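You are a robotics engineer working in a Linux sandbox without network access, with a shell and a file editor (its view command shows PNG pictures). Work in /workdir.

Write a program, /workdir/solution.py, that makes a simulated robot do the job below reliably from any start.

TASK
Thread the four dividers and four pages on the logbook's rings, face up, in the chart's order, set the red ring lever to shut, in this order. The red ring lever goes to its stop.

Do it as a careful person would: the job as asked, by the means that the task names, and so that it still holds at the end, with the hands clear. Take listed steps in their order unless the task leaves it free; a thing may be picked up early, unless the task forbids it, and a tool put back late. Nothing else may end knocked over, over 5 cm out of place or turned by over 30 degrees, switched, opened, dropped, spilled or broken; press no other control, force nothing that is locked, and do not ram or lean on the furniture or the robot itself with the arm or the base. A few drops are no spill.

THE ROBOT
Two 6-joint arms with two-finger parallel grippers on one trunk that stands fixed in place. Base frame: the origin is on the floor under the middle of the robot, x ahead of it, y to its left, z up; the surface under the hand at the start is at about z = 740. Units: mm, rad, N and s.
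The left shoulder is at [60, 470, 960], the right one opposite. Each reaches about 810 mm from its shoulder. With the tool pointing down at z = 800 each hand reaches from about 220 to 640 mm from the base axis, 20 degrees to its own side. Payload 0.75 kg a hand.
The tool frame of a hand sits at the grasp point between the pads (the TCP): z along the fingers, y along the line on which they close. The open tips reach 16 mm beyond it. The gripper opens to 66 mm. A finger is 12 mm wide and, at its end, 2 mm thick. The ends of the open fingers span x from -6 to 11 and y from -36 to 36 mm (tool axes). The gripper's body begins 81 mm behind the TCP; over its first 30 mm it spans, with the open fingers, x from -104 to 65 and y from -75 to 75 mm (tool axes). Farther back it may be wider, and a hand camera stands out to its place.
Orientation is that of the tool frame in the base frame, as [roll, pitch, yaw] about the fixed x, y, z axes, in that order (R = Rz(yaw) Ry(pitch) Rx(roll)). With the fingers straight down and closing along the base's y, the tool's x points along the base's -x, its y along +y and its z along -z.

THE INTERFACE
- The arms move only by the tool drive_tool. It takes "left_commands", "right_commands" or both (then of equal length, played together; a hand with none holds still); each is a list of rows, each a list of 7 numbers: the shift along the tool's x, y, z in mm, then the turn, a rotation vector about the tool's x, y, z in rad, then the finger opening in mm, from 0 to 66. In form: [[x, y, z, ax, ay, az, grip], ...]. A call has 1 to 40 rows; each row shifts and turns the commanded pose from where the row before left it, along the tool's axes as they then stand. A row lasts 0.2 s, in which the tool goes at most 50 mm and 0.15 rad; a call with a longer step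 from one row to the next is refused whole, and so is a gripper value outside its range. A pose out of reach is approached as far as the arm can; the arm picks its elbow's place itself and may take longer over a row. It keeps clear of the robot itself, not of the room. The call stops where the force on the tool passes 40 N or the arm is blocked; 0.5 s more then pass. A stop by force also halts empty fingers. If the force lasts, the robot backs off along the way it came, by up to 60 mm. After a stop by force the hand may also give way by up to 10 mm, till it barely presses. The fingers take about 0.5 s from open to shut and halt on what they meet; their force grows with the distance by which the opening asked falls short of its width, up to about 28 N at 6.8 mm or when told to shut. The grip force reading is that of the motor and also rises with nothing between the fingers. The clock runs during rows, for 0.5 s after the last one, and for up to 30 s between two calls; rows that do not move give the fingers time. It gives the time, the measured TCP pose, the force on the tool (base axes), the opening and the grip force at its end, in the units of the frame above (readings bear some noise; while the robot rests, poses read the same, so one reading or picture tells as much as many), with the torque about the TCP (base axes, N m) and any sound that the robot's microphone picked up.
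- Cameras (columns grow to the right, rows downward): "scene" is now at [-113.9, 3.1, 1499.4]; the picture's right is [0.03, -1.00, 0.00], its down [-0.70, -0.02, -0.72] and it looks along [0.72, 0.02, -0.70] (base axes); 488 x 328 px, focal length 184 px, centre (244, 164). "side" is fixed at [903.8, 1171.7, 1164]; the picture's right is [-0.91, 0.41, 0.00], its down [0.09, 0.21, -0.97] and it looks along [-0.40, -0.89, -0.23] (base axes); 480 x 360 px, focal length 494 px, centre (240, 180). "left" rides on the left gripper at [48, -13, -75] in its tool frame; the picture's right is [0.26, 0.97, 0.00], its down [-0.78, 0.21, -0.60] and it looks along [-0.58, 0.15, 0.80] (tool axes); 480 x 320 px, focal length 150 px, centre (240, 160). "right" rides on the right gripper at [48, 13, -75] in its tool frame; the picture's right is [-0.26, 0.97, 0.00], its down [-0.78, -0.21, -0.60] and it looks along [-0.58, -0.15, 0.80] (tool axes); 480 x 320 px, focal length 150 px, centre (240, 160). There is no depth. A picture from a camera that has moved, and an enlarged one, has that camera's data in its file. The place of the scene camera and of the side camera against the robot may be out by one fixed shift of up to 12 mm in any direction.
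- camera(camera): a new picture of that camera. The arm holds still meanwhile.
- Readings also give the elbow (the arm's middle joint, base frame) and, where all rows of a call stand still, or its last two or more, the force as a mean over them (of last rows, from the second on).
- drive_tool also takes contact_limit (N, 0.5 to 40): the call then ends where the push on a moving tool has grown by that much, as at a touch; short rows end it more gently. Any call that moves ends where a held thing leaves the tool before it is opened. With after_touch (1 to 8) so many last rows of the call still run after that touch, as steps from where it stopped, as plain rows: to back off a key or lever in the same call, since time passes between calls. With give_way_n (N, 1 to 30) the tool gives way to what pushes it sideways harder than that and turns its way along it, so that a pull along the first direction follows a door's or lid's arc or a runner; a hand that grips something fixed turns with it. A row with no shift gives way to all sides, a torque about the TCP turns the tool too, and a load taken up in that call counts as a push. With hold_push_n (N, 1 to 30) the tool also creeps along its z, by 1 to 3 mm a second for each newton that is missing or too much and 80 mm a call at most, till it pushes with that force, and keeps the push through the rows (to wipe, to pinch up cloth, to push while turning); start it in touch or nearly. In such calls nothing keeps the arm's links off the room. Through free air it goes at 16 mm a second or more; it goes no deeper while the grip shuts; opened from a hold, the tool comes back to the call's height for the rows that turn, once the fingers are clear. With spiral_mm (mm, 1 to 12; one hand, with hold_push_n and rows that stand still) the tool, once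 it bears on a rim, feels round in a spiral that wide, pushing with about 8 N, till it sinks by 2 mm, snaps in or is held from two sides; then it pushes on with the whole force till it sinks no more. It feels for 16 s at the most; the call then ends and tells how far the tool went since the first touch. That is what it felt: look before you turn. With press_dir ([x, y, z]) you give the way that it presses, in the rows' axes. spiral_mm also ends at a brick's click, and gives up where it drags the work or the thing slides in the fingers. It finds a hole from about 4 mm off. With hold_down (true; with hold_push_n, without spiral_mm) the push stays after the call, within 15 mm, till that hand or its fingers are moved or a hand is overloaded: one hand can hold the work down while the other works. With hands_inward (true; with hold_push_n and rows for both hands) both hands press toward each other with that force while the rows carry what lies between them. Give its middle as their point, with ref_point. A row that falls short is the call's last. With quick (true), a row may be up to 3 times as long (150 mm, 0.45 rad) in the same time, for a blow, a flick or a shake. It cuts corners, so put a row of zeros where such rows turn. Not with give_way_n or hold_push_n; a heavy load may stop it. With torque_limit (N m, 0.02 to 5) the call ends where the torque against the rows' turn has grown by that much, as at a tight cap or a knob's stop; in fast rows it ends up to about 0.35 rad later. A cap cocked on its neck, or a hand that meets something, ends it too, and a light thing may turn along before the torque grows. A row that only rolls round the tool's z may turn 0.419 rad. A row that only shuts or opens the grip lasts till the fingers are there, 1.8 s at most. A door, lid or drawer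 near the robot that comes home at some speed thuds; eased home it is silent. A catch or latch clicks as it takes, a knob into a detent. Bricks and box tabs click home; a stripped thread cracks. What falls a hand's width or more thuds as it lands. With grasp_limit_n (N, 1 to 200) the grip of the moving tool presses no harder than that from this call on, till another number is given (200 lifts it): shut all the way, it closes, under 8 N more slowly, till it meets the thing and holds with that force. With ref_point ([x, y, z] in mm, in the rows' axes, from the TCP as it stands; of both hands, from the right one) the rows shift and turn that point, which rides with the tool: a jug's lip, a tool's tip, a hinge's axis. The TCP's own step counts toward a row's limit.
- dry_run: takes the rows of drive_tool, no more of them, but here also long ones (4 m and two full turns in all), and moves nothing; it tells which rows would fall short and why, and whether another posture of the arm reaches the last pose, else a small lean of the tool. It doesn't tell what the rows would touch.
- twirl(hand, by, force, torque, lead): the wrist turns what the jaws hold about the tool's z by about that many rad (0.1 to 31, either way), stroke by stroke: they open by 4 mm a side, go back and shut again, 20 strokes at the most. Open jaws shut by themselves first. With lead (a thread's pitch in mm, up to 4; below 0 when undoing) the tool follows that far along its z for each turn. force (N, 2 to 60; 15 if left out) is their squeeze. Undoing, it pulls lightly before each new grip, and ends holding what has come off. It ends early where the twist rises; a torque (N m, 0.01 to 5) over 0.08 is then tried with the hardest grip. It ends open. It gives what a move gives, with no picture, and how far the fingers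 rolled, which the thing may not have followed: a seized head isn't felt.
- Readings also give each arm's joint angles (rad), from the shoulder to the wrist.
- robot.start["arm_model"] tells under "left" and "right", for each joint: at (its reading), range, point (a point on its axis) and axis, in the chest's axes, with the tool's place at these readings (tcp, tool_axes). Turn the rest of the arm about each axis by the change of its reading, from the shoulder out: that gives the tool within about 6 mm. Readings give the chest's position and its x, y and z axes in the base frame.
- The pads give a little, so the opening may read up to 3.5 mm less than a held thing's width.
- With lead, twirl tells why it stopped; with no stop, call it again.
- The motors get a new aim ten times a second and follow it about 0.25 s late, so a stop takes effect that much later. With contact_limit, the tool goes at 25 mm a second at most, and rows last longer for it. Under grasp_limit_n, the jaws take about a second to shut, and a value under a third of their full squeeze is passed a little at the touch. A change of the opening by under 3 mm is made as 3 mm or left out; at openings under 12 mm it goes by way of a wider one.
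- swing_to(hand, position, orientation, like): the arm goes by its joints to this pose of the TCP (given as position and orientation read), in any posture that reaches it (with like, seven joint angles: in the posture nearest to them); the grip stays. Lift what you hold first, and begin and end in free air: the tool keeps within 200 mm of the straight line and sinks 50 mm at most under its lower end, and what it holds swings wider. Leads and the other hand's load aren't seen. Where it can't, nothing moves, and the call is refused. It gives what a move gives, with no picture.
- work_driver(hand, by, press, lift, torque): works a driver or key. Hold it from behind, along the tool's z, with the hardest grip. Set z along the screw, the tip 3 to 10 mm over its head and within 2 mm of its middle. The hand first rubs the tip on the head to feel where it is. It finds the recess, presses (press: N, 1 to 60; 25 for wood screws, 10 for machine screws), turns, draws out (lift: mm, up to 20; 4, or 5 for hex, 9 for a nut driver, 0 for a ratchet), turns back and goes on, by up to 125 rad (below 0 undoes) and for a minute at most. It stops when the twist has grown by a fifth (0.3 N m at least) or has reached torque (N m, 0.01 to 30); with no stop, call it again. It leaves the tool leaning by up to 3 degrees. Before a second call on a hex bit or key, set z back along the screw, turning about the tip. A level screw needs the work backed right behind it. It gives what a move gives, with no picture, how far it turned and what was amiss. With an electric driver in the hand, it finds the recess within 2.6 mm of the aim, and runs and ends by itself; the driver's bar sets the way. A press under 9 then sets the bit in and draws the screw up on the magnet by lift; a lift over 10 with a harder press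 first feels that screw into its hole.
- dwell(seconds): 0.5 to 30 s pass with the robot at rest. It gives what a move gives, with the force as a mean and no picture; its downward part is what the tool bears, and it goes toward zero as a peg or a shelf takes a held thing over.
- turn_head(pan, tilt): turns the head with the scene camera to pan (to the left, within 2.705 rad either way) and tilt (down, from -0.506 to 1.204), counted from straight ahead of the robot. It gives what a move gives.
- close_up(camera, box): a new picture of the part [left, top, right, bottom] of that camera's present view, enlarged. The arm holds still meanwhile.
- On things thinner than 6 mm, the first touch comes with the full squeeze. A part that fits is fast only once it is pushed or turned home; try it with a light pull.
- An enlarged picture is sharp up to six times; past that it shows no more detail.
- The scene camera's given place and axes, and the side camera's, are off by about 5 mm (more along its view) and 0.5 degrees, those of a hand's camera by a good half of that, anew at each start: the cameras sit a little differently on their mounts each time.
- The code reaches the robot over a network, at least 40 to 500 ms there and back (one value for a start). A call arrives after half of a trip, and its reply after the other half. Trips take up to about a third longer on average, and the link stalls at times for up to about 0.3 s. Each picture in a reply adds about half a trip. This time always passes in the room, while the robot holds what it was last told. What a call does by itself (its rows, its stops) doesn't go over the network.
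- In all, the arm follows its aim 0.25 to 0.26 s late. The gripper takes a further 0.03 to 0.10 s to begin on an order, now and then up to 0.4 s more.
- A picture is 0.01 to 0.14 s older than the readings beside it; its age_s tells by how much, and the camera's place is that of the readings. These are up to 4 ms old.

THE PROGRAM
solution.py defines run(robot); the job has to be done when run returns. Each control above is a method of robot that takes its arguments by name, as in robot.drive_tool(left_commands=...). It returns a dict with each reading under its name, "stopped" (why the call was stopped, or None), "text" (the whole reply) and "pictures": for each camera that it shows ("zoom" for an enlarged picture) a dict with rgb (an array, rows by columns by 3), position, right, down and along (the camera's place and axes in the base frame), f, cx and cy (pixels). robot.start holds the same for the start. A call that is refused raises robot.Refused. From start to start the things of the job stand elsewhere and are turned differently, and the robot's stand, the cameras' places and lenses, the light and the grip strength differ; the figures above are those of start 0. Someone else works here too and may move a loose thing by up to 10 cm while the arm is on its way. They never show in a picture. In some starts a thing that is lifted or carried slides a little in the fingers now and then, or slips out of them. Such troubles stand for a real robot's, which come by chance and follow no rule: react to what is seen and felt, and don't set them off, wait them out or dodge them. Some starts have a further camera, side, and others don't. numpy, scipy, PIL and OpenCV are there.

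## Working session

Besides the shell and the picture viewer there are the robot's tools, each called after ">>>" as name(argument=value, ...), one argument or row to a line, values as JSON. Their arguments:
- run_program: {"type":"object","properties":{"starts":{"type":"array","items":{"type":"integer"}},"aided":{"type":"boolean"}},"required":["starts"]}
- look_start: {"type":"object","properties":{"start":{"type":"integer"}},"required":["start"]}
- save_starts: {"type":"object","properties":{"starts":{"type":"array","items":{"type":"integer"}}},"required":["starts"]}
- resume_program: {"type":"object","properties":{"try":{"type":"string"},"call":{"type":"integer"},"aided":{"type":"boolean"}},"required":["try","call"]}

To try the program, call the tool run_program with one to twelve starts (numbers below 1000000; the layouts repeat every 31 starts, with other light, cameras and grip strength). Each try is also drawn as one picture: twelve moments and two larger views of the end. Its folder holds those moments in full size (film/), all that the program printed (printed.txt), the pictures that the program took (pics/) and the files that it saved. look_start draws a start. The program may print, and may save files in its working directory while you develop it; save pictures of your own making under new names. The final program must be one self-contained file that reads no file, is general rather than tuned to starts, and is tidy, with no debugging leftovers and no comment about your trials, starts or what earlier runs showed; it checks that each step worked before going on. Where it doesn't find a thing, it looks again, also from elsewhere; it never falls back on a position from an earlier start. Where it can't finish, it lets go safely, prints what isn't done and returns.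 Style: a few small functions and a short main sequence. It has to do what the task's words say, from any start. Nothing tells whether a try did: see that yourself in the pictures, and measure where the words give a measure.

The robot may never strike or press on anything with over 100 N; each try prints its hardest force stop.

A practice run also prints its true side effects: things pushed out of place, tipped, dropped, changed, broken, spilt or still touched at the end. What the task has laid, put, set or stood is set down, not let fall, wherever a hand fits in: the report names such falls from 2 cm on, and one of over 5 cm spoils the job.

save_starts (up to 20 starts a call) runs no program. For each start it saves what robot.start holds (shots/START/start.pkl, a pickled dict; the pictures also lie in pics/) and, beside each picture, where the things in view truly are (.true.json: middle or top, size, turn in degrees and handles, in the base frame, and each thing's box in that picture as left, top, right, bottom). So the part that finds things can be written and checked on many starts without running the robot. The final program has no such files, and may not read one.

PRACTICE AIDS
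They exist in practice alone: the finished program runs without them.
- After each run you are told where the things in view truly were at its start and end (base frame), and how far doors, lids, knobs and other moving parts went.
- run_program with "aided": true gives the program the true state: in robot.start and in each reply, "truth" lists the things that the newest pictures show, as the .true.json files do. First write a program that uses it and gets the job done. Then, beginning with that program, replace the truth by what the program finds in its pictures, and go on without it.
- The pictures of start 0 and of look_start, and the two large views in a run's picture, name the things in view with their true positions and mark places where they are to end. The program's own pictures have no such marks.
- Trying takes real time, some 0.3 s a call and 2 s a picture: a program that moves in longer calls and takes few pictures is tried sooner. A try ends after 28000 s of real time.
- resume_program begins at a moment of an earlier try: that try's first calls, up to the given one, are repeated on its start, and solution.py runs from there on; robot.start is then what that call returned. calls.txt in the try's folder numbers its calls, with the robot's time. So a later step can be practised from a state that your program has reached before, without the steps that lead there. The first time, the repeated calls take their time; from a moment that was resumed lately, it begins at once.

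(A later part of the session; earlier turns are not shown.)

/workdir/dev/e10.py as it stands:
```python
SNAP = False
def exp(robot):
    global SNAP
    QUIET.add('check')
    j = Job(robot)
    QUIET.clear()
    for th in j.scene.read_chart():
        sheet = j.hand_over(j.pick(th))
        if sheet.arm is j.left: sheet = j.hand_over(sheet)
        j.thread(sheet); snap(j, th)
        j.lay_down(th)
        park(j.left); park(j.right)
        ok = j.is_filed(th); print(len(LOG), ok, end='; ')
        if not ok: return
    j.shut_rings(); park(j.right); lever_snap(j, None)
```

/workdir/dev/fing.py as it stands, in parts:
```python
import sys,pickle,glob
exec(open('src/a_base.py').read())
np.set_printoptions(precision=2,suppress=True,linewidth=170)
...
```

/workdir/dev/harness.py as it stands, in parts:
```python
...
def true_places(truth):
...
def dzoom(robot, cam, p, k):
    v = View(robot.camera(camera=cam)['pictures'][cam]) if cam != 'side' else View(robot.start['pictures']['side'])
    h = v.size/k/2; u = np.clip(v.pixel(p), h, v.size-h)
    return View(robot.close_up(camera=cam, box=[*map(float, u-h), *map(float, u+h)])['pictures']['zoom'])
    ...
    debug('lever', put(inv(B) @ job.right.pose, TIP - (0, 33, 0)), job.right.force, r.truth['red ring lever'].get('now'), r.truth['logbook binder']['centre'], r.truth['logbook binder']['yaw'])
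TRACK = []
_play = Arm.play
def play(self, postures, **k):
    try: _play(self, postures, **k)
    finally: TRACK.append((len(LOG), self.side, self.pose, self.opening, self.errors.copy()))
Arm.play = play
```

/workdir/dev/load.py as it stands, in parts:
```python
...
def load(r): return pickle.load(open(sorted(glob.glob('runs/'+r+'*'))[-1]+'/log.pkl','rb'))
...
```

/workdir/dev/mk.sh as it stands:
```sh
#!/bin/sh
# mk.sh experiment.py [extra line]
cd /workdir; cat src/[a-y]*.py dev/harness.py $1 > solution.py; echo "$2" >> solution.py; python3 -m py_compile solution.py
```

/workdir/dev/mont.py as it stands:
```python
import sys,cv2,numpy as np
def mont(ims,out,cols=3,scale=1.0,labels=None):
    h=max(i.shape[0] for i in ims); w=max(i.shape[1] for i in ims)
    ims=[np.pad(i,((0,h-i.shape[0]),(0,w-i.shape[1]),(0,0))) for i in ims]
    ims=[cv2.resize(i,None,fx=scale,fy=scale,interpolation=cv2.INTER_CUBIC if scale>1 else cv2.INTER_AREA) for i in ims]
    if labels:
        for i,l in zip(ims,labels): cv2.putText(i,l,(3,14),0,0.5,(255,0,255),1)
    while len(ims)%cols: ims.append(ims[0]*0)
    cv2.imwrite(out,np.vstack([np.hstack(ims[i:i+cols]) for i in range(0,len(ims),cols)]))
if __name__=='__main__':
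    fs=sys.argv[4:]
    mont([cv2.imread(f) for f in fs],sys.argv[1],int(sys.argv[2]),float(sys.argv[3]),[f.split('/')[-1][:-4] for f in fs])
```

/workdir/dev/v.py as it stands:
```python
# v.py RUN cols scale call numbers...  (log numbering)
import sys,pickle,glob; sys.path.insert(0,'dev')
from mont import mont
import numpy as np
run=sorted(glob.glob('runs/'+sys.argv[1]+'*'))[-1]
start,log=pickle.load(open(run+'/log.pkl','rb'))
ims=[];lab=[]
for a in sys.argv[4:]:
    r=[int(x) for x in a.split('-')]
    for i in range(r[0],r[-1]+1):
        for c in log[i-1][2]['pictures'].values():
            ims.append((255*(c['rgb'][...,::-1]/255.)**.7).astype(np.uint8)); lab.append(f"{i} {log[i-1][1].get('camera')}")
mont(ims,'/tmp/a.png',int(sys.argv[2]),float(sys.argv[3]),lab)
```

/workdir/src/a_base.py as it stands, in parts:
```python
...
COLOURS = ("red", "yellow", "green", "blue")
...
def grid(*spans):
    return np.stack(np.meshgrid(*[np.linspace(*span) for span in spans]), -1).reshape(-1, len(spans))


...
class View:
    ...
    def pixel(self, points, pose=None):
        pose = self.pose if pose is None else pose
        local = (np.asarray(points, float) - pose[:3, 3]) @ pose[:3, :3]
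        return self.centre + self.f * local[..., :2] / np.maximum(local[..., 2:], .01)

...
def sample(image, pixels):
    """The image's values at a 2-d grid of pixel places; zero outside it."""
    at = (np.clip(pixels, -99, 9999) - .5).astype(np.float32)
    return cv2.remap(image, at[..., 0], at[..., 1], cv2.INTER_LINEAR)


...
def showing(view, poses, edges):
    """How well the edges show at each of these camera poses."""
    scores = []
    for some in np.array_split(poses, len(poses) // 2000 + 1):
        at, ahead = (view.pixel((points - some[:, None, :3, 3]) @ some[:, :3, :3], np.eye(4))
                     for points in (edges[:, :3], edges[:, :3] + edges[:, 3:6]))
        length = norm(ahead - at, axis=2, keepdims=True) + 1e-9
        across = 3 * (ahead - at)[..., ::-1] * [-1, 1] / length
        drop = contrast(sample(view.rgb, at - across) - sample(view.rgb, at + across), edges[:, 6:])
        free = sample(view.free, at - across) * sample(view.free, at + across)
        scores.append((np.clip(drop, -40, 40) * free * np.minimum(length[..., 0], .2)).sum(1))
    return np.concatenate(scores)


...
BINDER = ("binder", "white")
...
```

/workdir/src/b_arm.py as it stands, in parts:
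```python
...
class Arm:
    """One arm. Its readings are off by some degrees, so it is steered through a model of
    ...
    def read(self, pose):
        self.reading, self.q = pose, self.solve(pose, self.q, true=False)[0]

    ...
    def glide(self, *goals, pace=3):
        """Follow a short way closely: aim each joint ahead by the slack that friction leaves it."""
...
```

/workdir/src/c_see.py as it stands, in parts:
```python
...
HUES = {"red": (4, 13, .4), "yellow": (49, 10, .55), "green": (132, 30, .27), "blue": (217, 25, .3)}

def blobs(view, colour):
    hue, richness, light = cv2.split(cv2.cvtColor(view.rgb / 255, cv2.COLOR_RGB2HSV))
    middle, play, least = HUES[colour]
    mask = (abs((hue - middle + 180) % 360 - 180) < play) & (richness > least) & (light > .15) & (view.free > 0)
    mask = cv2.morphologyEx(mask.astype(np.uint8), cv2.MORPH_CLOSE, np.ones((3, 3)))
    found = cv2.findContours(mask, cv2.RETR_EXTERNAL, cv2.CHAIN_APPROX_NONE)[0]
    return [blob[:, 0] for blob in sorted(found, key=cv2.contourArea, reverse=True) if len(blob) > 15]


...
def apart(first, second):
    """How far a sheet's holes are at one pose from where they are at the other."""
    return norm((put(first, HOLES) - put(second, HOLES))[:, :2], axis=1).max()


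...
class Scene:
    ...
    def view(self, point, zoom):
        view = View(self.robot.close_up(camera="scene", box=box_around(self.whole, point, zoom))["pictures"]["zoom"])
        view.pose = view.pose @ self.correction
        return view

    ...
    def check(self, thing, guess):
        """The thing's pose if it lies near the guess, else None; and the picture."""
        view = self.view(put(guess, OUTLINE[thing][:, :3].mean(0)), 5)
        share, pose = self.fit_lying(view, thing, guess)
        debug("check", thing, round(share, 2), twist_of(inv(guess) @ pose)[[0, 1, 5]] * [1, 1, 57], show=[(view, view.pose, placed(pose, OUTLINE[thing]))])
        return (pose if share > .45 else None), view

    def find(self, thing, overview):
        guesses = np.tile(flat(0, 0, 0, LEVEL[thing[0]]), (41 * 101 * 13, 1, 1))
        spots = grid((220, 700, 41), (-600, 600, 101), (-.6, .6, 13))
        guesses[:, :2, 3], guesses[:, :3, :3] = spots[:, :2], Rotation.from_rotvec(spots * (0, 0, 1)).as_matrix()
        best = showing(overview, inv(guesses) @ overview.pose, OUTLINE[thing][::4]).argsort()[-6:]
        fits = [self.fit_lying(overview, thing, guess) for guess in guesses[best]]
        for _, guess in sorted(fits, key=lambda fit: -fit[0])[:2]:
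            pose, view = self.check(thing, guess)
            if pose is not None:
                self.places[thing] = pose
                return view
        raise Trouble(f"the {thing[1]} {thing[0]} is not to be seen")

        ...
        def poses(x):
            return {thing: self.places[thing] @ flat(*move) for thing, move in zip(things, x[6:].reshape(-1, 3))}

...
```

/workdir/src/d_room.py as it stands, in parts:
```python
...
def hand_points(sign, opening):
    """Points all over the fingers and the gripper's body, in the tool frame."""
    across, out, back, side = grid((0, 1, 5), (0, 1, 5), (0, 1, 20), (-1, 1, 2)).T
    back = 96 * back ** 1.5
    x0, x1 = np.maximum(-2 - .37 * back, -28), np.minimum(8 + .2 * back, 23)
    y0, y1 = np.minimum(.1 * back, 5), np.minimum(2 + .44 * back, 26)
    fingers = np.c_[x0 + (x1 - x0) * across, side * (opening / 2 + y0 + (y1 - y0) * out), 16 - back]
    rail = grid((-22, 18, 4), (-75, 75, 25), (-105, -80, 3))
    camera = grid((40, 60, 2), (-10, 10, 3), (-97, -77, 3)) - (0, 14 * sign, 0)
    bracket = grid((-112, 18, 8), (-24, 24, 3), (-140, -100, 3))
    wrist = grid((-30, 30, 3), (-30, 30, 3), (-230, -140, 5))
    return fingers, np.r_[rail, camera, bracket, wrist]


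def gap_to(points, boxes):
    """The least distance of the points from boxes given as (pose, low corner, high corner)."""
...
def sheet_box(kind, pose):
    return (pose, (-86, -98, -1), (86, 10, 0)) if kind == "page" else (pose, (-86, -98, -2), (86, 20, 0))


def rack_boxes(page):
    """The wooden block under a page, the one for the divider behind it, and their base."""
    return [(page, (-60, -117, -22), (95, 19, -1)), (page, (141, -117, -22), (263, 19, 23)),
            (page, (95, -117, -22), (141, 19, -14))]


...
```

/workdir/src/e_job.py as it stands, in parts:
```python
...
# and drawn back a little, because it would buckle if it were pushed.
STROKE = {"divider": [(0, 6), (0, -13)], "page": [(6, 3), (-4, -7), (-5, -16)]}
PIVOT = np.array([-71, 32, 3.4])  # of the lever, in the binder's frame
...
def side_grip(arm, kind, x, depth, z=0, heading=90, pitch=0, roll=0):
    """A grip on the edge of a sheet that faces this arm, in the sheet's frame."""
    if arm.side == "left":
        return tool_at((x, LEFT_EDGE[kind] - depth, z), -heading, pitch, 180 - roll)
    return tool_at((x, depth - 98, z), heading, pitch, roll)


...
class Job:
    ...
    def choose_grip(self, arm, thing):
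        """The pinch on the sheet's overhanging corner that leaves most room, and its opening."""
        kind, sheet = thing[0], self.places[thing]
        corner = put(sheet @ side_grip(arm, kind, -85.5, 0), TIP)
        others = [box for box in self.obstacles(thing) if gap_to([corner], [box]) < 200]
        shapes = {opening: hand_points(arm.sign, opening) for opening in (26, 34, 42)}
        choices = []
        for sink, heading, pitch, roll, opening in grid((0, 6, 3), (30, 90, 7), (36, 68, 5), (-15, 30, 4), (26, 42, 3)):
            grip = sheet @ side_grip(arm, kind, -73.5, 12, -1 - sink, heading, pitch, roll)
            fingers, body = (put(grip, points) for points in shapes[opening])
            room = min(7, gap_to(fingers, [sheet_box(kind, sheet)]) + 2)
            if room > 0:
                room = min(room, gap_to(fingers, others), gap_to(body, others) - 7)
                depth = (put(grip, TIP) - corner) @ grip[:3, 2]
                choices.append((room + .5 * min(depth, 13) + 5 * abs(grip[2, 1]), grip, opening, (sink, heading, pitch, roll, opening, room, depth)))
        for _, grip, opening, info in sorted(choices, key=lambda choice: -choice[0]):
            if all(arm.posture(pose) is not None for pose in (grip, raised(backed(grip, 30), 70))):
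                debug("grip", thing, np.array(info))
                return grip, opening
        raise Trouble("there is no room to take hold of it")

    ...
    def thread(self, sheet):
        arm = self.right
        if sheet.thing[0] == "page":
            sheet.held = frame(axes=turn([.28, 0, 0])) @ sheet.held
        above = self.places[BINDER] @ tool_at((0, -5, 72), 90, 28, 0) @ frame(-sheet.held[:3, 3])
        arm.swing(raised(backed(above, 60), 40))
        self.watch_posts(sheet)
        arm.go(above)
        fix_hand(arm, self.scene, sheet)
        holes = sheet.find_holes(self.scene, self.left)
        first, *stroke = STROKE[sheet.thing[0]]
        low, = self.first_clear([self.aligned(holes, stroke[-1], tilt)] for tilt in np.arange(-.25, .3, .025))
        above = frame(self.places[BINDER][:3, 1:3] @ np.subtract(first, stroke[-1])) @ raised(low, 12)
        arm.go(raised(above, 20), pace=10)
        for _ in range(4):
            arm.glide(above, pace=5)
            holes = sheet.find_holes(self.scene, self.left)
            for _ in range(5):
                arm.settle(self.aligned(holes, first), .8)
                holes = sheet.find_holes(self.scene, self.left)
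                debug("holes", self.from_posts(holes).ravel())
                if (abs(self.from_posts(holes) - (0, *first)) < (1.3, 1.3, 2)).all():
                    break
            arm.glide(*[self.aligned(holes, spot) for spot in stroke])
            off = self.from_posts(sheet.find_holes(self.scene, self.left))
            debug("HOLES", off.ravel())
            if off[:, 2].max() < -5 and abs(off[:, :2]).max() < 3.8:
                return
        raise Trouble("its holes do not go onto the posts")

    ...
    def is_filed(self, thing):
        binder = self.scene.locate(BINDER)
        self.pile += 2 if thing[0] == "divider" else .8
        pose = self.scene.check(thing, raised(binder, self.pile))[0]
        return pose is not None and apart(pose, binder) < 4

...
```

>>> resume_program(
  try="019_start0",
  call=226,
  aided=true,
)

```text
start 0: the program ran to its end; ended at 353 s after 0 calls; force stops 1, the hardest at 44 N; side effects: none; picture: runs/020_start0/film.png
truly, at the start (base frame, mm): blue divider middle [500.0, 218.0, 786.0], turned -88.0 degrees; shut down page middle [330.0, -304.0, 762.0], its own corners [[244.0, -254.0, 761.0], [244.0, -362.0, 762.0], [415.0, -362.0, 762.0], [415.0, -254.0, 762.0]], 100% lying open; green divider middle [505.0, -462.0, 786.0], turned -82.0 degrees; cameras page middle [330.0, 386.0, 762.0], its own corners [[245.0, 436.0, 761.0], [245.0, 328.0, 761.0], [416.0, 328.0, 762.0], [416.0, 436.0, 762.0]], 100% lying open; yellow divider middle [518.0, 390.0, 786.0], turned -90.0 degrees; batteries page middle [330.0, -438.0, 762.0], its own corners [[244.0, -388.0, 761.0], [244.0, -496.0, 761.0], [415.0, -496.0, 762.0], [415.0, -388.0, 762.0]], 100% lying open; red divider middle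 [506.0, -278.0, 786.0], turned -83.0 degrees; start up page middle [330.0, 252.0, 762.0], its own corners [[245.0, 302.0, 761.0], [245.0, 194.0, 761.0], [416.0, 194.0, 762.0], [416.0, 302.0, 762.0]], 100% lying open; logbook binder middle [457.0, -108.0, 756.0], turned -90.0 degrees; red ring lever middle [371.0, -43.0, 751.0], turned to 45.0 degrees (shut 0.0, open 45.0); logbook ring bow middle [457.0, -31.0, 774.0], turned to 45.0 degrees (shut 0.0, open 45.0); logbook front cover middle [458.0, 98.0, 741.0], turned to -0.0 degrees (shut 90.0, open 0.0); logbook spine middle [458.0, -5.0, 741.0], turned to -0.0 degrees (shut 90.0, open 0.0); filing chart middle [750.0, 4.0, 873.0], turned -98.0 degrees
truly, at the end (base frame, mm): blue divider middle [455.0, -116.0, 744.0], turned -91.0 degrees; shut down page middle [456.0, -112.0, 745.0], its own corners [[372.0, -60.0, 745.0], [370.0, -168.0, 746.0], [540.0, -172.0, 745.0], [543.0, -64.0, 745.0]], 100% lying open; green divider middle [455.0, -118.0, 746.0], turned -91.0 degrees; cameras page middle [330.0, 386.0, 762.0], its own corners [[245.0, 436.0, 761.0], [245.0, 328.0, 761.0], [416.0, 328.0, 762.0], [416.0, 436.0, 762.0]], 100% lying open; yellow divider middle [518.0, 390.0, 786.0], turned -90.0 degrees; batteries page middle [330.0, -438.0, 762.0], its own corners [[244.0, -388.0, 761.0], [244.0, -496.0, 761.0], [415.0, -496.0, 762.0], [415.0, -388.0, 762.0]], 100% lying open; red divider middle [506.0, -278.0, 786.0], turned -83.0 degrees; start up page middle [330.0, 252.0, 762.0], its own corners [[245.0, 302.0, 761.0], [245.0, 194.0, 761.0], [416.0, 194.0, 762.0], [416.0, 302.0, 762.0]], 100% lying open; logbook binder middle [458.0, -105.0, 756.0], turned -90.0 degrees; red ring lever middle [371.0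, -41.0, 751.0], turned to 45.0 degrees (shut 0.0, open 45.0); logbook front cover middle [459.0, 100.0, 741.0], turned to -0.0 degrees (shut 90.0, open 0.0)
truly, parts that move: red ring lever turns from 0 (shut) to 45 (open) degrees: 45 at the start, 45 to 45 on the way, 45 at the end; logbook ring bow turns from 0 (shut) to 45 (open) degrees: 45 at the start, 45 to 45 on the way, 45 at the end; logbook front cover turns from 90 (shut) to 0 (open) degrees: -0 at the start, -0 to -0 on the way, -0 at the end; logbook spine turns from 90 (shut) to 0 (open) degrees: -0 at the start, -0 to -0 on the way, -0 at the end; hole punch lever turns from 0 (shut) to 16 (open) degrees: -0 at the start, -0 to -0 on the way, -0 at the end
Traceback (most recent call last):
  File "solution.py", line 942, in exp
    dzoom(robot, 'side', np.array([230, 480, 830.]), 2.5)
    ~~~~~^^^^^^^^^^^^^^^^^^^^^^^^^^^^^^^^^^^^^^^^^^^^^^^^
  File "solution.py", line 910, in dzoom
    v = View(robot.camera(camera=cam)['pictures'][cam]) if cam != 'side' else View(robot.start['pictures']['side'])
                                                                                   ~~~~~~~~~~~~~~~~~~~~~~~^^^^^^^^
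KeyError: 'side'
```

```bash
cd /workdir; python3 dev/v.py 020 2 1.4 1 4
```

```text
Traceback (most recent call last):
  File "/workdir/dev/v.py", line 11, in <module>
    for c in log[i-1][2]['pictures'].values():
             ~~~^^^^^
IndexError: list index out of range
```

View /tmp/a.png

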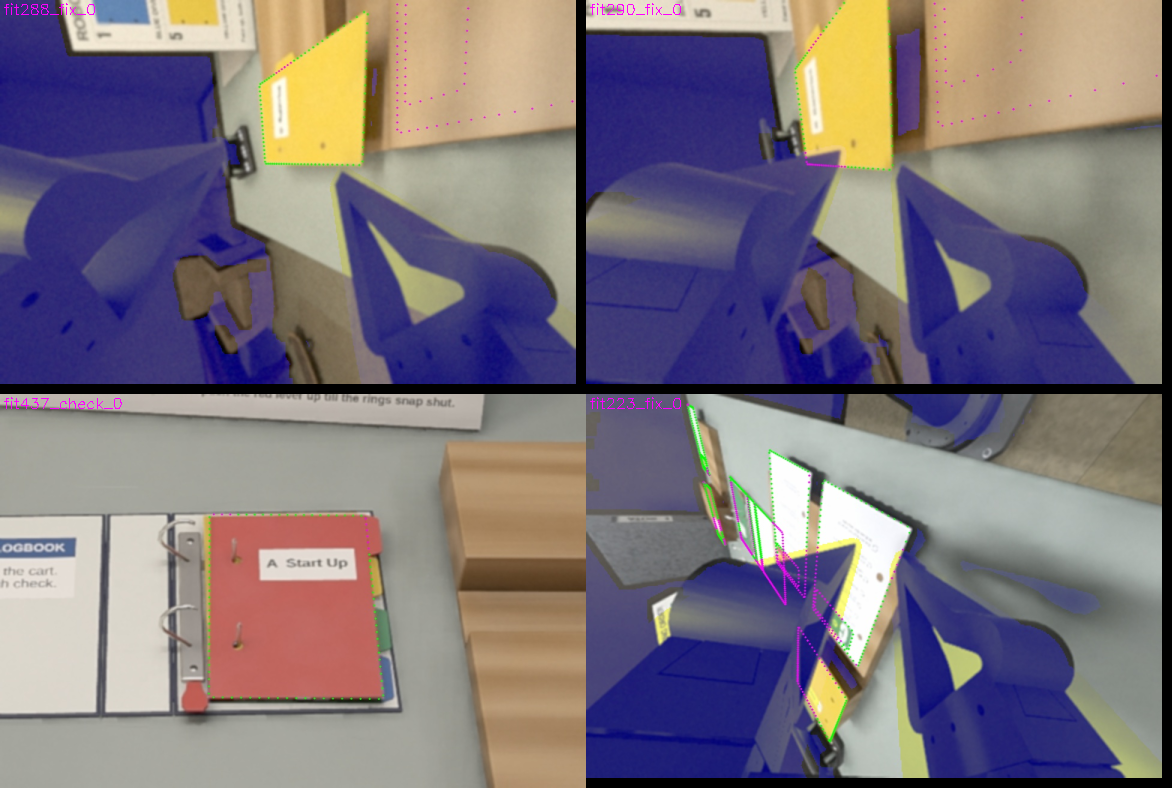

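```bash
cd /workdir && sed -i "s/v = View(robot.camera(camera=cam)\['pictures'\]\[cam\]) if cam != 'side' else/v = View(robot.camera(camera=cam)['pictures'][cam]) if cam != 'side' or 'side' not in robot.start['pictures'] else/" dev/harness.py; cat > dev/e11.py <<'EOF'
def exp(robot):
    dzoom(robot, 'side', np.array([230, 480, 830.]), 2.5)
    robot.turn_head(pan=.8, tilt=.9)
    dzoom(robot, 'scene', np.array([230, 500, 830.]), 3.5)
EOF
dev/mk.sh dev/e11.py
```

```text
(no output)
```

>>> resume_program(
  try="019_start0",
  call=226,
  aided=true,
)

```text
start 0: the program ran to its end; ended at 357 s after 5 calls; force stops 1, the hardest at 44 N; side effects: none; picture: runs/021_start0/film.png
truly, at the start (base frame, mm): blue divider middle [500.0, 218.0, 786.0], turned -88.0 degrees; shut down page middle [330.0, -304.0, 762.0], its own corners [[244.0, -254.0, 761.0], [244.0, -362.0, 762.0], [415.0, -362.0, 762.0], [415.0, -254.0, 762.0]], 100% lying open; green divider middle [505.0, -462.0, 786.0], turned -82.0 degrees; cameras page middle [330.0, 386.0, 762.0], its own corners [[245.0, 436.0, 761.0], [245.0, 328.0, 761.0], [416.0, 328.0, 762.0], [416.0, 436.0, 762.0]], 100% lying open; yellow divider middle [518.0, 390.0, 786.0], turned -90.0 degrees; batteries page middle [330.0, -438.0, 762.0], its own corners [[244.0, -388.0, 761.0], [244.0, -496.0, 761.0], [415.0, -496.0, 762.0], [415.0, -388.0, 762.0]], 100% lying open; red divider middle [506.0, -278.0, 786.0], turned -83.0 degrees; start up page middle [330.0, 252.0, 762.0], its own corners [[245.0, 302.0, 761.0], [245.0, 194.0, 761.0], [416.0, 194.0, 762.0], [416.0, 302.0, 762.0]], 100% lying open; logbook binder middle [457.0, -108.0, 756.0], turned -90.0 degrees; red ring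 lever middle [371.0, -43.0, 751.0], turned to 45.0 degrees (shut 0.0, open 45.0); logbook ring bow middle [457.0, -31.0, 774.0], turned to 45.0 degrees (shut 0.0, open 45.0); logbook front cover middle [458.0, 98.0, 741.0], turned to -0.0 degrees (shut 90.0, open 0.0); logbook spine middle [458.0, -5.0, 741.0], turned to -0.0 degrees (shut 90.0, open 0.0); filing chart middle [750.0, 4.0, 873.0], turned -98.0 degrees
truly, at the end (base frame, mm): blue divider middle [455.0, -116.0, 744.0], turned -91.0 degrees; green divider middle [455.0, -118.0, 746.0], turned -91.0 degrees; cameras page middle [330.0, 386.0, 762.0], its own corners [[245.0, 436.0, 761.0], [245.0, 328.0, 761.0], [416.0, 328.0, 762.0], [416.0, 436.0, 762.0]], 100% lying open; yellow divider middle [518.0, 390.0, 786.0], turned -90.0 degrees; batteries page middle [330.0, -438.0, 762.0], its own corners [[244.0, -388.0, 761.0], [244.0, -496.0, 761.0], [415.0, -496.0, 762.0], [415.0, -388.0, 762.0]], 100% lying open; red divider middle [506.0, -278.0, 786.0], turned -83.0 degrees; start up page middle [330.0, 252.0, 762.0], its own corners [[245.0, 302.0, 761.0], [245.0, 194.0, 761.0], [416.0, 194.0, 762.0], [416.0, 302.0, 762.0]], 100% lying open; logbook binder middle [458.0, -105.0, 756.0], turned -90.0 degrees; red ring lever middle [371.0, -41.0, 751.0], turned to 45.0 degrees (shut 0.0, open 45.0); logbook front cover middle [459.0, 100.0, 741.0], turned to -0.0 degrees (shut 90.0, open 0.0)
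truly, parts that move: red ring lever turns from 0 (shut) to 45 (open) degrees: 45 at the start, 45 to 45 on the way, 45 at the end; logbook ring bow turns from 0 (shut) to 45 (open) degrees: 45 at the start, 45 to 45 on the way, 45 at the end; logbook front cover turns from 90 (shut) to 0 (open) degrees: -0 at the start, -0 to -0 on the way, -0 at the end; logbook spine turns from 90 (shut) to 0 (open) degrees: -0 at the start, -0 to -0 on the way, -0 at the end
```

```bash
cd /workdir; python3 dev/v.py 021 2 1.4 2 5
```

```text
(no output)
```

View /tmp/a.png

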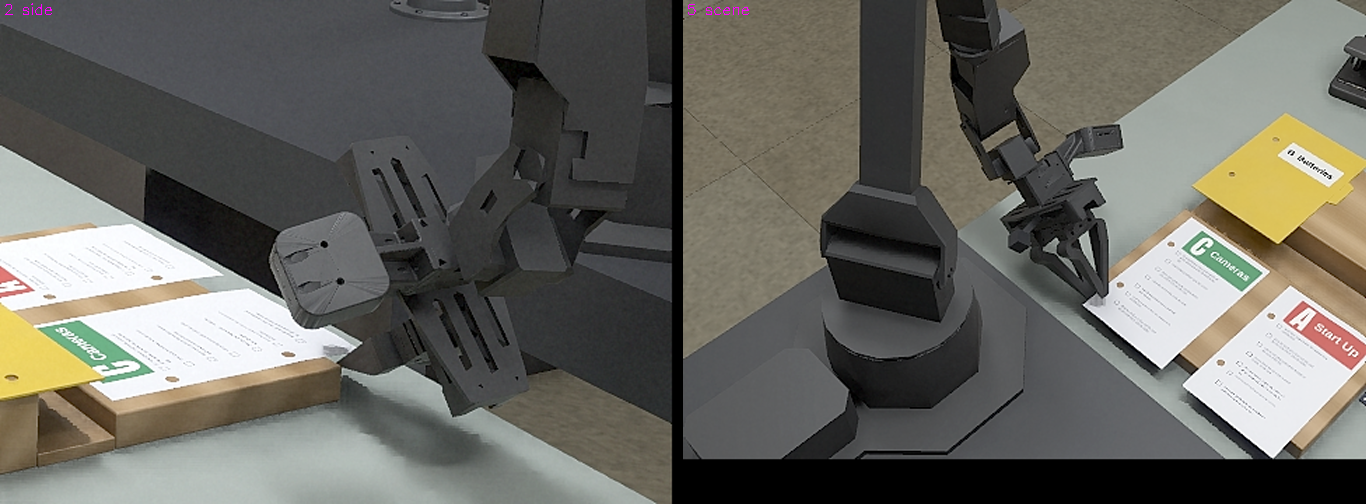

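```bash
cd /workdir && cat > dev/e11.py <<'EOF'
def exp(robot):
    robot.turn_head(pan=.8, tilt=.9)
    for i in range(7):
        r = robot.drive_tool(left_commands=[[0, -.15, 1, 0, 0, 0, 26]]*3)
        print(r['left_position'], r['left_force'], r['left_ft_torque'])
        if norm(r['left_force']) > 14: break
    dzoom(robot, 'side', np.array([240, 460, 790.]), 5)
    dzoom(robot, 'scene', np.array([240, 460, 790.]), 6)
    robot.camera(camera='left')
EOF
dev/mk.sh dev/e11.py
```

```text
(no output)
```

>>> resume_program(
  try="019_start0",
  call=226,
  aided=true,
)

```text
start 0: the program ran to its end; ended at 359 s after 7 calls; force stops 1, the hardest at 44 N; side effects: none; picture: runs/022_start0/film.png
truly, at the start (base frame, mm): blue divider middle [500.0, 218.0, 786.0], turned -88.0 degrees; shut down page middle [330.0, -304.0, 762.0], its own corners [[244.0, -254.0, 761.0], [244.0, -362.0, 762.0], [415.0, -362.0, 762.0], [415.0, -254.0, 762.0]], 100% lying open; green divider middle [505.0, -462.0, 786.0], turned -82.0 degrees; cameras page middle [330.0, 386.0, 762.0], its own corners [[245.0, 436.0, 761.0], [245.0, 328.0, 761.0], [416.0, 328.0, 762.0], [416.0, 436.0, 762.0]], 100% lying open; yellow divider middle [518.0, 390.0, 786.0], turned -90.0 degrees; batteries page middle [330.0, -438.0, 762.0], its own corners [[244.0, -388.0, 761.0], [244.0, -496.0, 761.0], [415.0, -496.0, 762.0], [415.0, -388.0, 762.0]], 100% lying open; red divider middle [506.0, -278.0, 786.0], turned -83.0 degrees; start up page middle [330.0, 252.0, 762.0], its own corners [[245.0, 302.0, 761.0], [245.0, 194.0, 761.0], [416.0, 194.0, 762.0], [416.0, 302.0, 762.0]], 100% lying open; logbook binder middle [457.0, -108.0, 756.0], turned -90.0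 degrees; red ring lever middle [371.0, -43.0, 751.0], turned to 45.0 degrees (shut 0.0, open 45.0); logbook ring bow middle [457.0, -31.0, 774.0], turned to 45.0 degrees (shut 0.0, open 45.0); logbook front cover middle [458.0, 98.0, 741.0], turned to -0.0 degrees (shut 90.0, open 0.0); logbook spine middle [458.0, -5.0, 741.0], turned to -0.0 degrees (shut 90.0, open 0.0); filing chart middle [750.0, 4.0, 873.0], turned -98.0 degrees
truly, at the end (base frame, mm): blue divider middle [455.0, -116.0, 744.0], turned -91.0 degrees; green divider middle [455.0, -118.0, 746.0], turned -91.0 degrees; cameras page middle [330.0, 386.0, 762.0], its own corners [[245.0, 436.0, 761.0], [245.0, 328.0, 761.0], [416.0, 328.0, 762.0], [416.0, 436.0, 762.0]], 100% lying open; yellow divider middle [518.0, 390.0, 786.0], turned -90.0 degrees; batteries page middle [330.0, -438.0, 762.0], its own corners [[244.0, -388.0, 761.0], [244.0, -496.0, 761.0], [415.0, -496.0, 762.0], [415.0, -388.0, 762.0]], 100% lying open; red divider middle [506.0, -278.0, 786.0], turned -83.0 degrees; start up page middle [330.0, 252.0, 762.0], its own corners [[245.0, 302.0, 761.0], [245.0, 194.0, 761.0], [416.0, 194.0, 762.0], [416.0, 302.0, 762.0]], 100% lying open; logbook binder middle [458.0, -105.0, 756.0], turned -90.0 degrees; red ring lever middle [371.0, -41.0, 751.0], turned to 45.0 degrees (shut 0.0, open 45.0); logbook front cover middle [459.0, 100.0, 741.0], turned to -0.0 degrees (shut 90.0, open 0.0)
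truly, parts that move: red ring lever turns from 0 (shut) to 45 (open) degrees: 45 at the start, 45 to 45 on the way, 45 at the end; logbook ring bow turns from 0 (shut) to 45 (open) degrees: 45 at the start, 45 to 45 on the way, 45 at the end; logbook front cover turns from 90 (shut) to 0 (open) degrees: -0 at the start, -0 to -0 on the way, -0 at the end; logbook spine turns from 90 (shut) to 0 (open) degrees: -0 at the start, -0 to -0 on the way, -0 at the end
[254.4, 437.0, 775.5] [-5.0, 11.0, 13.1] [0.15, 0.02, 0.06]
```

```bash
cd /workdir && python3 dev/mont.py /tmp/a.png 3 1.1 $(ls runs/022*/pics/*zoom*.png) $(ls runs/022*/pics/*left.png | tail -1)
```

```text
(no output)
```

View /tmp/a.png

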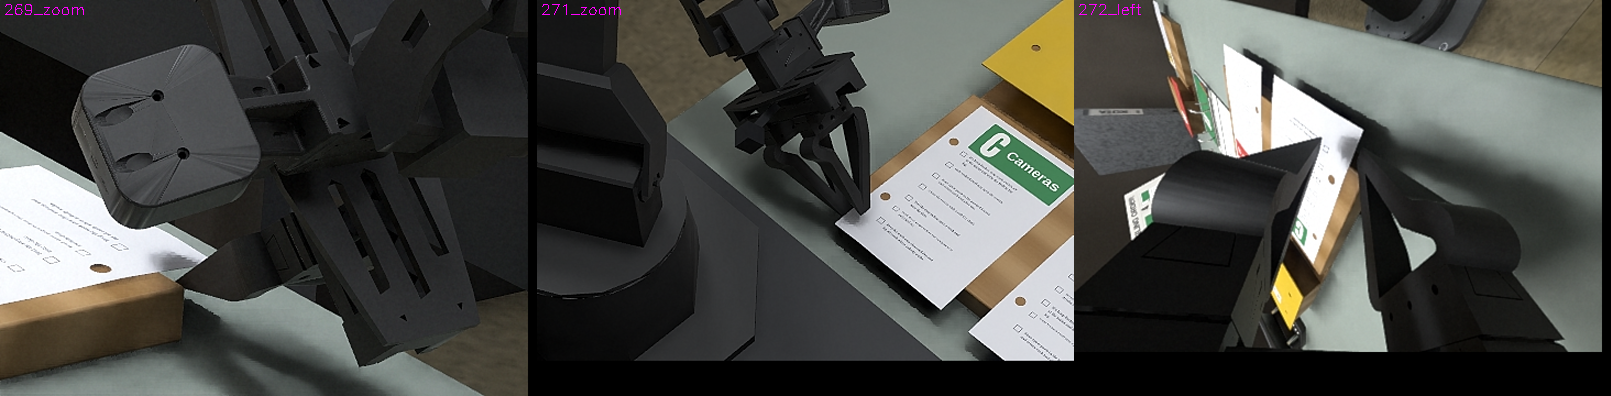

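```bash
cd /workdir && python3 - <<'EOF'
d=open('src/d_room.py').read()
d=d.replace("(-60, -117, -22)","(-63.5, -117, -22)").replace("grid((40, 60, 2), (-10, 10, 3), (-97, -77, 3))","grid((40, 65, 2), (-10, 10, 3), (-97, -77, 3))")
open('src/d_room.py','w').write(d)
c=open('src/c_see.py').read()
i=c.index("def blobs"); k=c.index("    mask = cv2.morphologyEx(mask")
c=c[:i]+'''def coloured(view, colour):
    hue, richness, light = cv2.split(cv2.cvtColor(view.rgb / 255, cv2.COLOR_RGB2HSV))
    middle, play, least = HUES[colour]
    return view.free * (abs((hue - middle + 180) % 360 - 180) < play) * (richness > least) * (light > .15)


def has_colour(view, thing, poses):
    """For each pose, whether the picture has the thing's colour where it belongs."""
    if thing == BINDER:
        return np.ones(len(poses), bool)
    spots = grid((56, 68, 2) if thing[0] == "page" else (-60, 0, 2), (-80, -20, 4), (0, 0, 1), (1, 1, 1))
    pixels = view.pixel((spots @ np.transpose(poses, (0, 2, 1)))[..., :3])
    return sample(cv2.dilate(coloured(view, thing[1]), np.ones((5, 5))), pixels).mean(1) > .6


def blobs(view, colour):
'''+c[k:].replace("cv2.morphologyEx(mask.astype","cv2.morphologyEx(coloured(view, colour).astype")
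c=c.replace("return (pose if share > .45 else None), view","return (pose if share > .45 and has_colour(view, thing, [pose]).all() else None), view")
c=c.replace('''        best = showing(overview''','''        guesses = guesses[np.concatenate([has_colour(overview, thing, some) for some in np.array_split(guesses, 4)])]
        best = showing(overview''')
open('src/c_see.py','w').write(c)
a=open('src/a_base.py').read()
a=a.replace('''    scores = []
    for some in np.array_split(poses, len(poses) // 2000 + 1):
''','''    scores = [[]]
    for first in range(0, len(poses), 2000):
        some = poses[first:first + 2000]
''')
open('src/a_base.py','w').write(a)
e=open('src/e_job.py').read()
e=e.replace("[(6, 3), (-4, -7), (-5, -16)]","[(6, 4), (-10, -6), (-11, -17)]")
e=e.replace('''        for _ in range(4):
            arm.glide(above, pace=5)
''','''        hanging_free = sheet.held, sheet.bend
        for _ in range(6):
            arm.glide(above, pace=5)
            sheet.held, sheet.bend = hanging_free
''')
e=e.replace('self.pile += 2 if thing[0] == "divider" else .8','self.pile += 1.25').replace("apart(pose, binder) < 4","apart(pose, binder) < 6")
e=e.replace('''        for sink, heading, pitch, roll, opening in grid((0, 6, 3), (30, 90, 7), (36, 68, 5), (-15, 30, 4), (26, 42, 3)):
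            grip = sheet @ side_grip(arm, kind, -73.5, 12, -1 - sink, heading, pitch, roll)
''','''        for inset, sink, heading, pitch, roll, opening in product(
                (6, 9, 12), (1, 4), range(30, 91, 12), range(36, 69, 8), (0, 15), shapes):
            grip = sheet @ side_grip(arm, kind, inset - 85.5, 12, -sink, heading, pitch, roll)
''')
e=e.replace("choices.append((room + .5 * min(depth, 13) + 5 * abs(grip[2, 1]), grip, opening, (sink,","choices.append((room + .3 * inset + .5 * min(depth, 13) + 5 * abs(grip[2, 1]), grip, opening, (inset, sink,")
e=e.replace("room = min(7, gap_to(fingers, [sheet_box(kind, sheet)]) + 2)","room = min(9, gap_to(fingers, [sheet_box(kind, sheet)]) + 4)").replace("if room > 0:","if room > 3:")
open('src/e_job.py','w').write(e)
h=open('dev/harness.py').read()
h=h.replace("self.errors.copy()))","self.errors.copy(), dict(JOB[0].places) if JOB and hasattr(JOB[0], 'places') else {}))").replace("TRACK = []","TRACK = []; JOB = []")
open('dev/harness.py','w').write(h)
EOF
sed -i 's/    QUIET.clear()/    QUIET.clear(); JOB.append(j)/' dev/e10.py
cat > dev/plan.py <<'EOF'
exec(open('dev/load.py').read())
import json
def job_for(n):
    class R: start=pickle.load(open(f'shots/{n}/start.pkl','rb'))
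    T={}
    for f in glob.glob(f'shots/{n}/pics/*.true.json'):
        d=json.load(open(f)); d=d if isinstance(d,list) else d.get('things',d)
        T.update({t['name']:t for t in d})
    j=Job.__new__(Job); j.left,j.right=Arm(R,'left'),Arm(R,'right'); j.places=true_places(T); j.pile=0
    j.blocks=[b for c in COLOURS for b in rack_boxes(j.places['page',c])]
    return j,T
ORDER=[(k,c) for c in ('blue','green','yellow','red') for k in ('divider','page')]
EOF
time python3 - <<'EOF'
exec(open('dev/plan.py').read())
for n in (0,1,10):
    j,T=job_for(n)
    for th in ORDER:
        j.choose_grip(j.left if j.places[th][1,3]>0 else j.right,th); del j.places[th]
EOF
```

```text
grip ('divider', 'blue') [12.   4.  42.  36.   0.  26.   9.  16.1]
grip ('page', 'blue') [12.   1.  66.  68.   0.  34.   6.4  6.9]
grip ('divider', 'green') [12.   1.  30.  36.   0.  34.   9.  13.8]
grip ('page', 'green') [12.   1.  78.  52.  15.  34.   8.5  9.6]
grip ('divider', 'yellow') [12.   1.  30.  36.   0.  34.   9.  13.8]
grip ('page', 'yellow') [12.   1.  78.  52.  15.  34.   8.5  9.6]
grip ('divider', 'red') [12.   1.  30.  36.   0.  34.   9.  13.8]
grip ('page', 'red') [12.   1.  78.  52.  15.  34.   8.5  9.6]
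grip ('divider', 'blue') [12.   4.  30.  52.  15.  34.   8.9 13.2]
grip ('page', 'blue') [12.   1.  42.  52.   0.  34.   6.7 11.2]
grip ('divider', 'green') [12.   1.  30.  36.   0.  34.   9.  13.8]
grip ('page', 'green') [12.   1.  66.  36.   0.  26.   8.5 13.4]
grip ('divider', 'yellow') [12.   1.  30.  36.   0.  34.   9.  13.8]
grip ('page', 'yellow') [12.   1.  66.  36.   0.  26.   8.5 13.4]
grip ('divider', 'red') [12.   1.  30.  36.   0.  34.   9.  13.8]
grip ('page', 'red') [12.   1.  66.  36.   0.  26.   8.5 13.4]
grip ('divider', 'blue') [12.   4.  42.  36.   0.  26.   9.  16.1]
grip ('page', 'blue') [12.   1.  42.  52.   0.  34.   6.9 11.2]
grip ('divider', 'green') [12.   1.  30.  36.   0.  34.   9.  13.8]
grip ('page', 'green') [12.   1.  66.  36.   0.  26.   8.5 13.4]
grip ('divider', 'yellow') [12.   1.  30.  36.   0.  34.   9.  13.8]
grip ('page', 'yellow') [12.   1.  30.  36.   0.  26.   8.6 13.8]
grip ('divider', 'red') [12.   1.  30.  36.   0.  34.   9.  13.8]
grip ('page', 'red') [12.   1.  66.  36.   0.  26.   8.5 13.4]
real	0m36.714s
user	0m36.651s
sys	0m0.040s
```

```bash
cd /workdir && dev/mk.sh dev/e10.py
```

```text
(no output)
```

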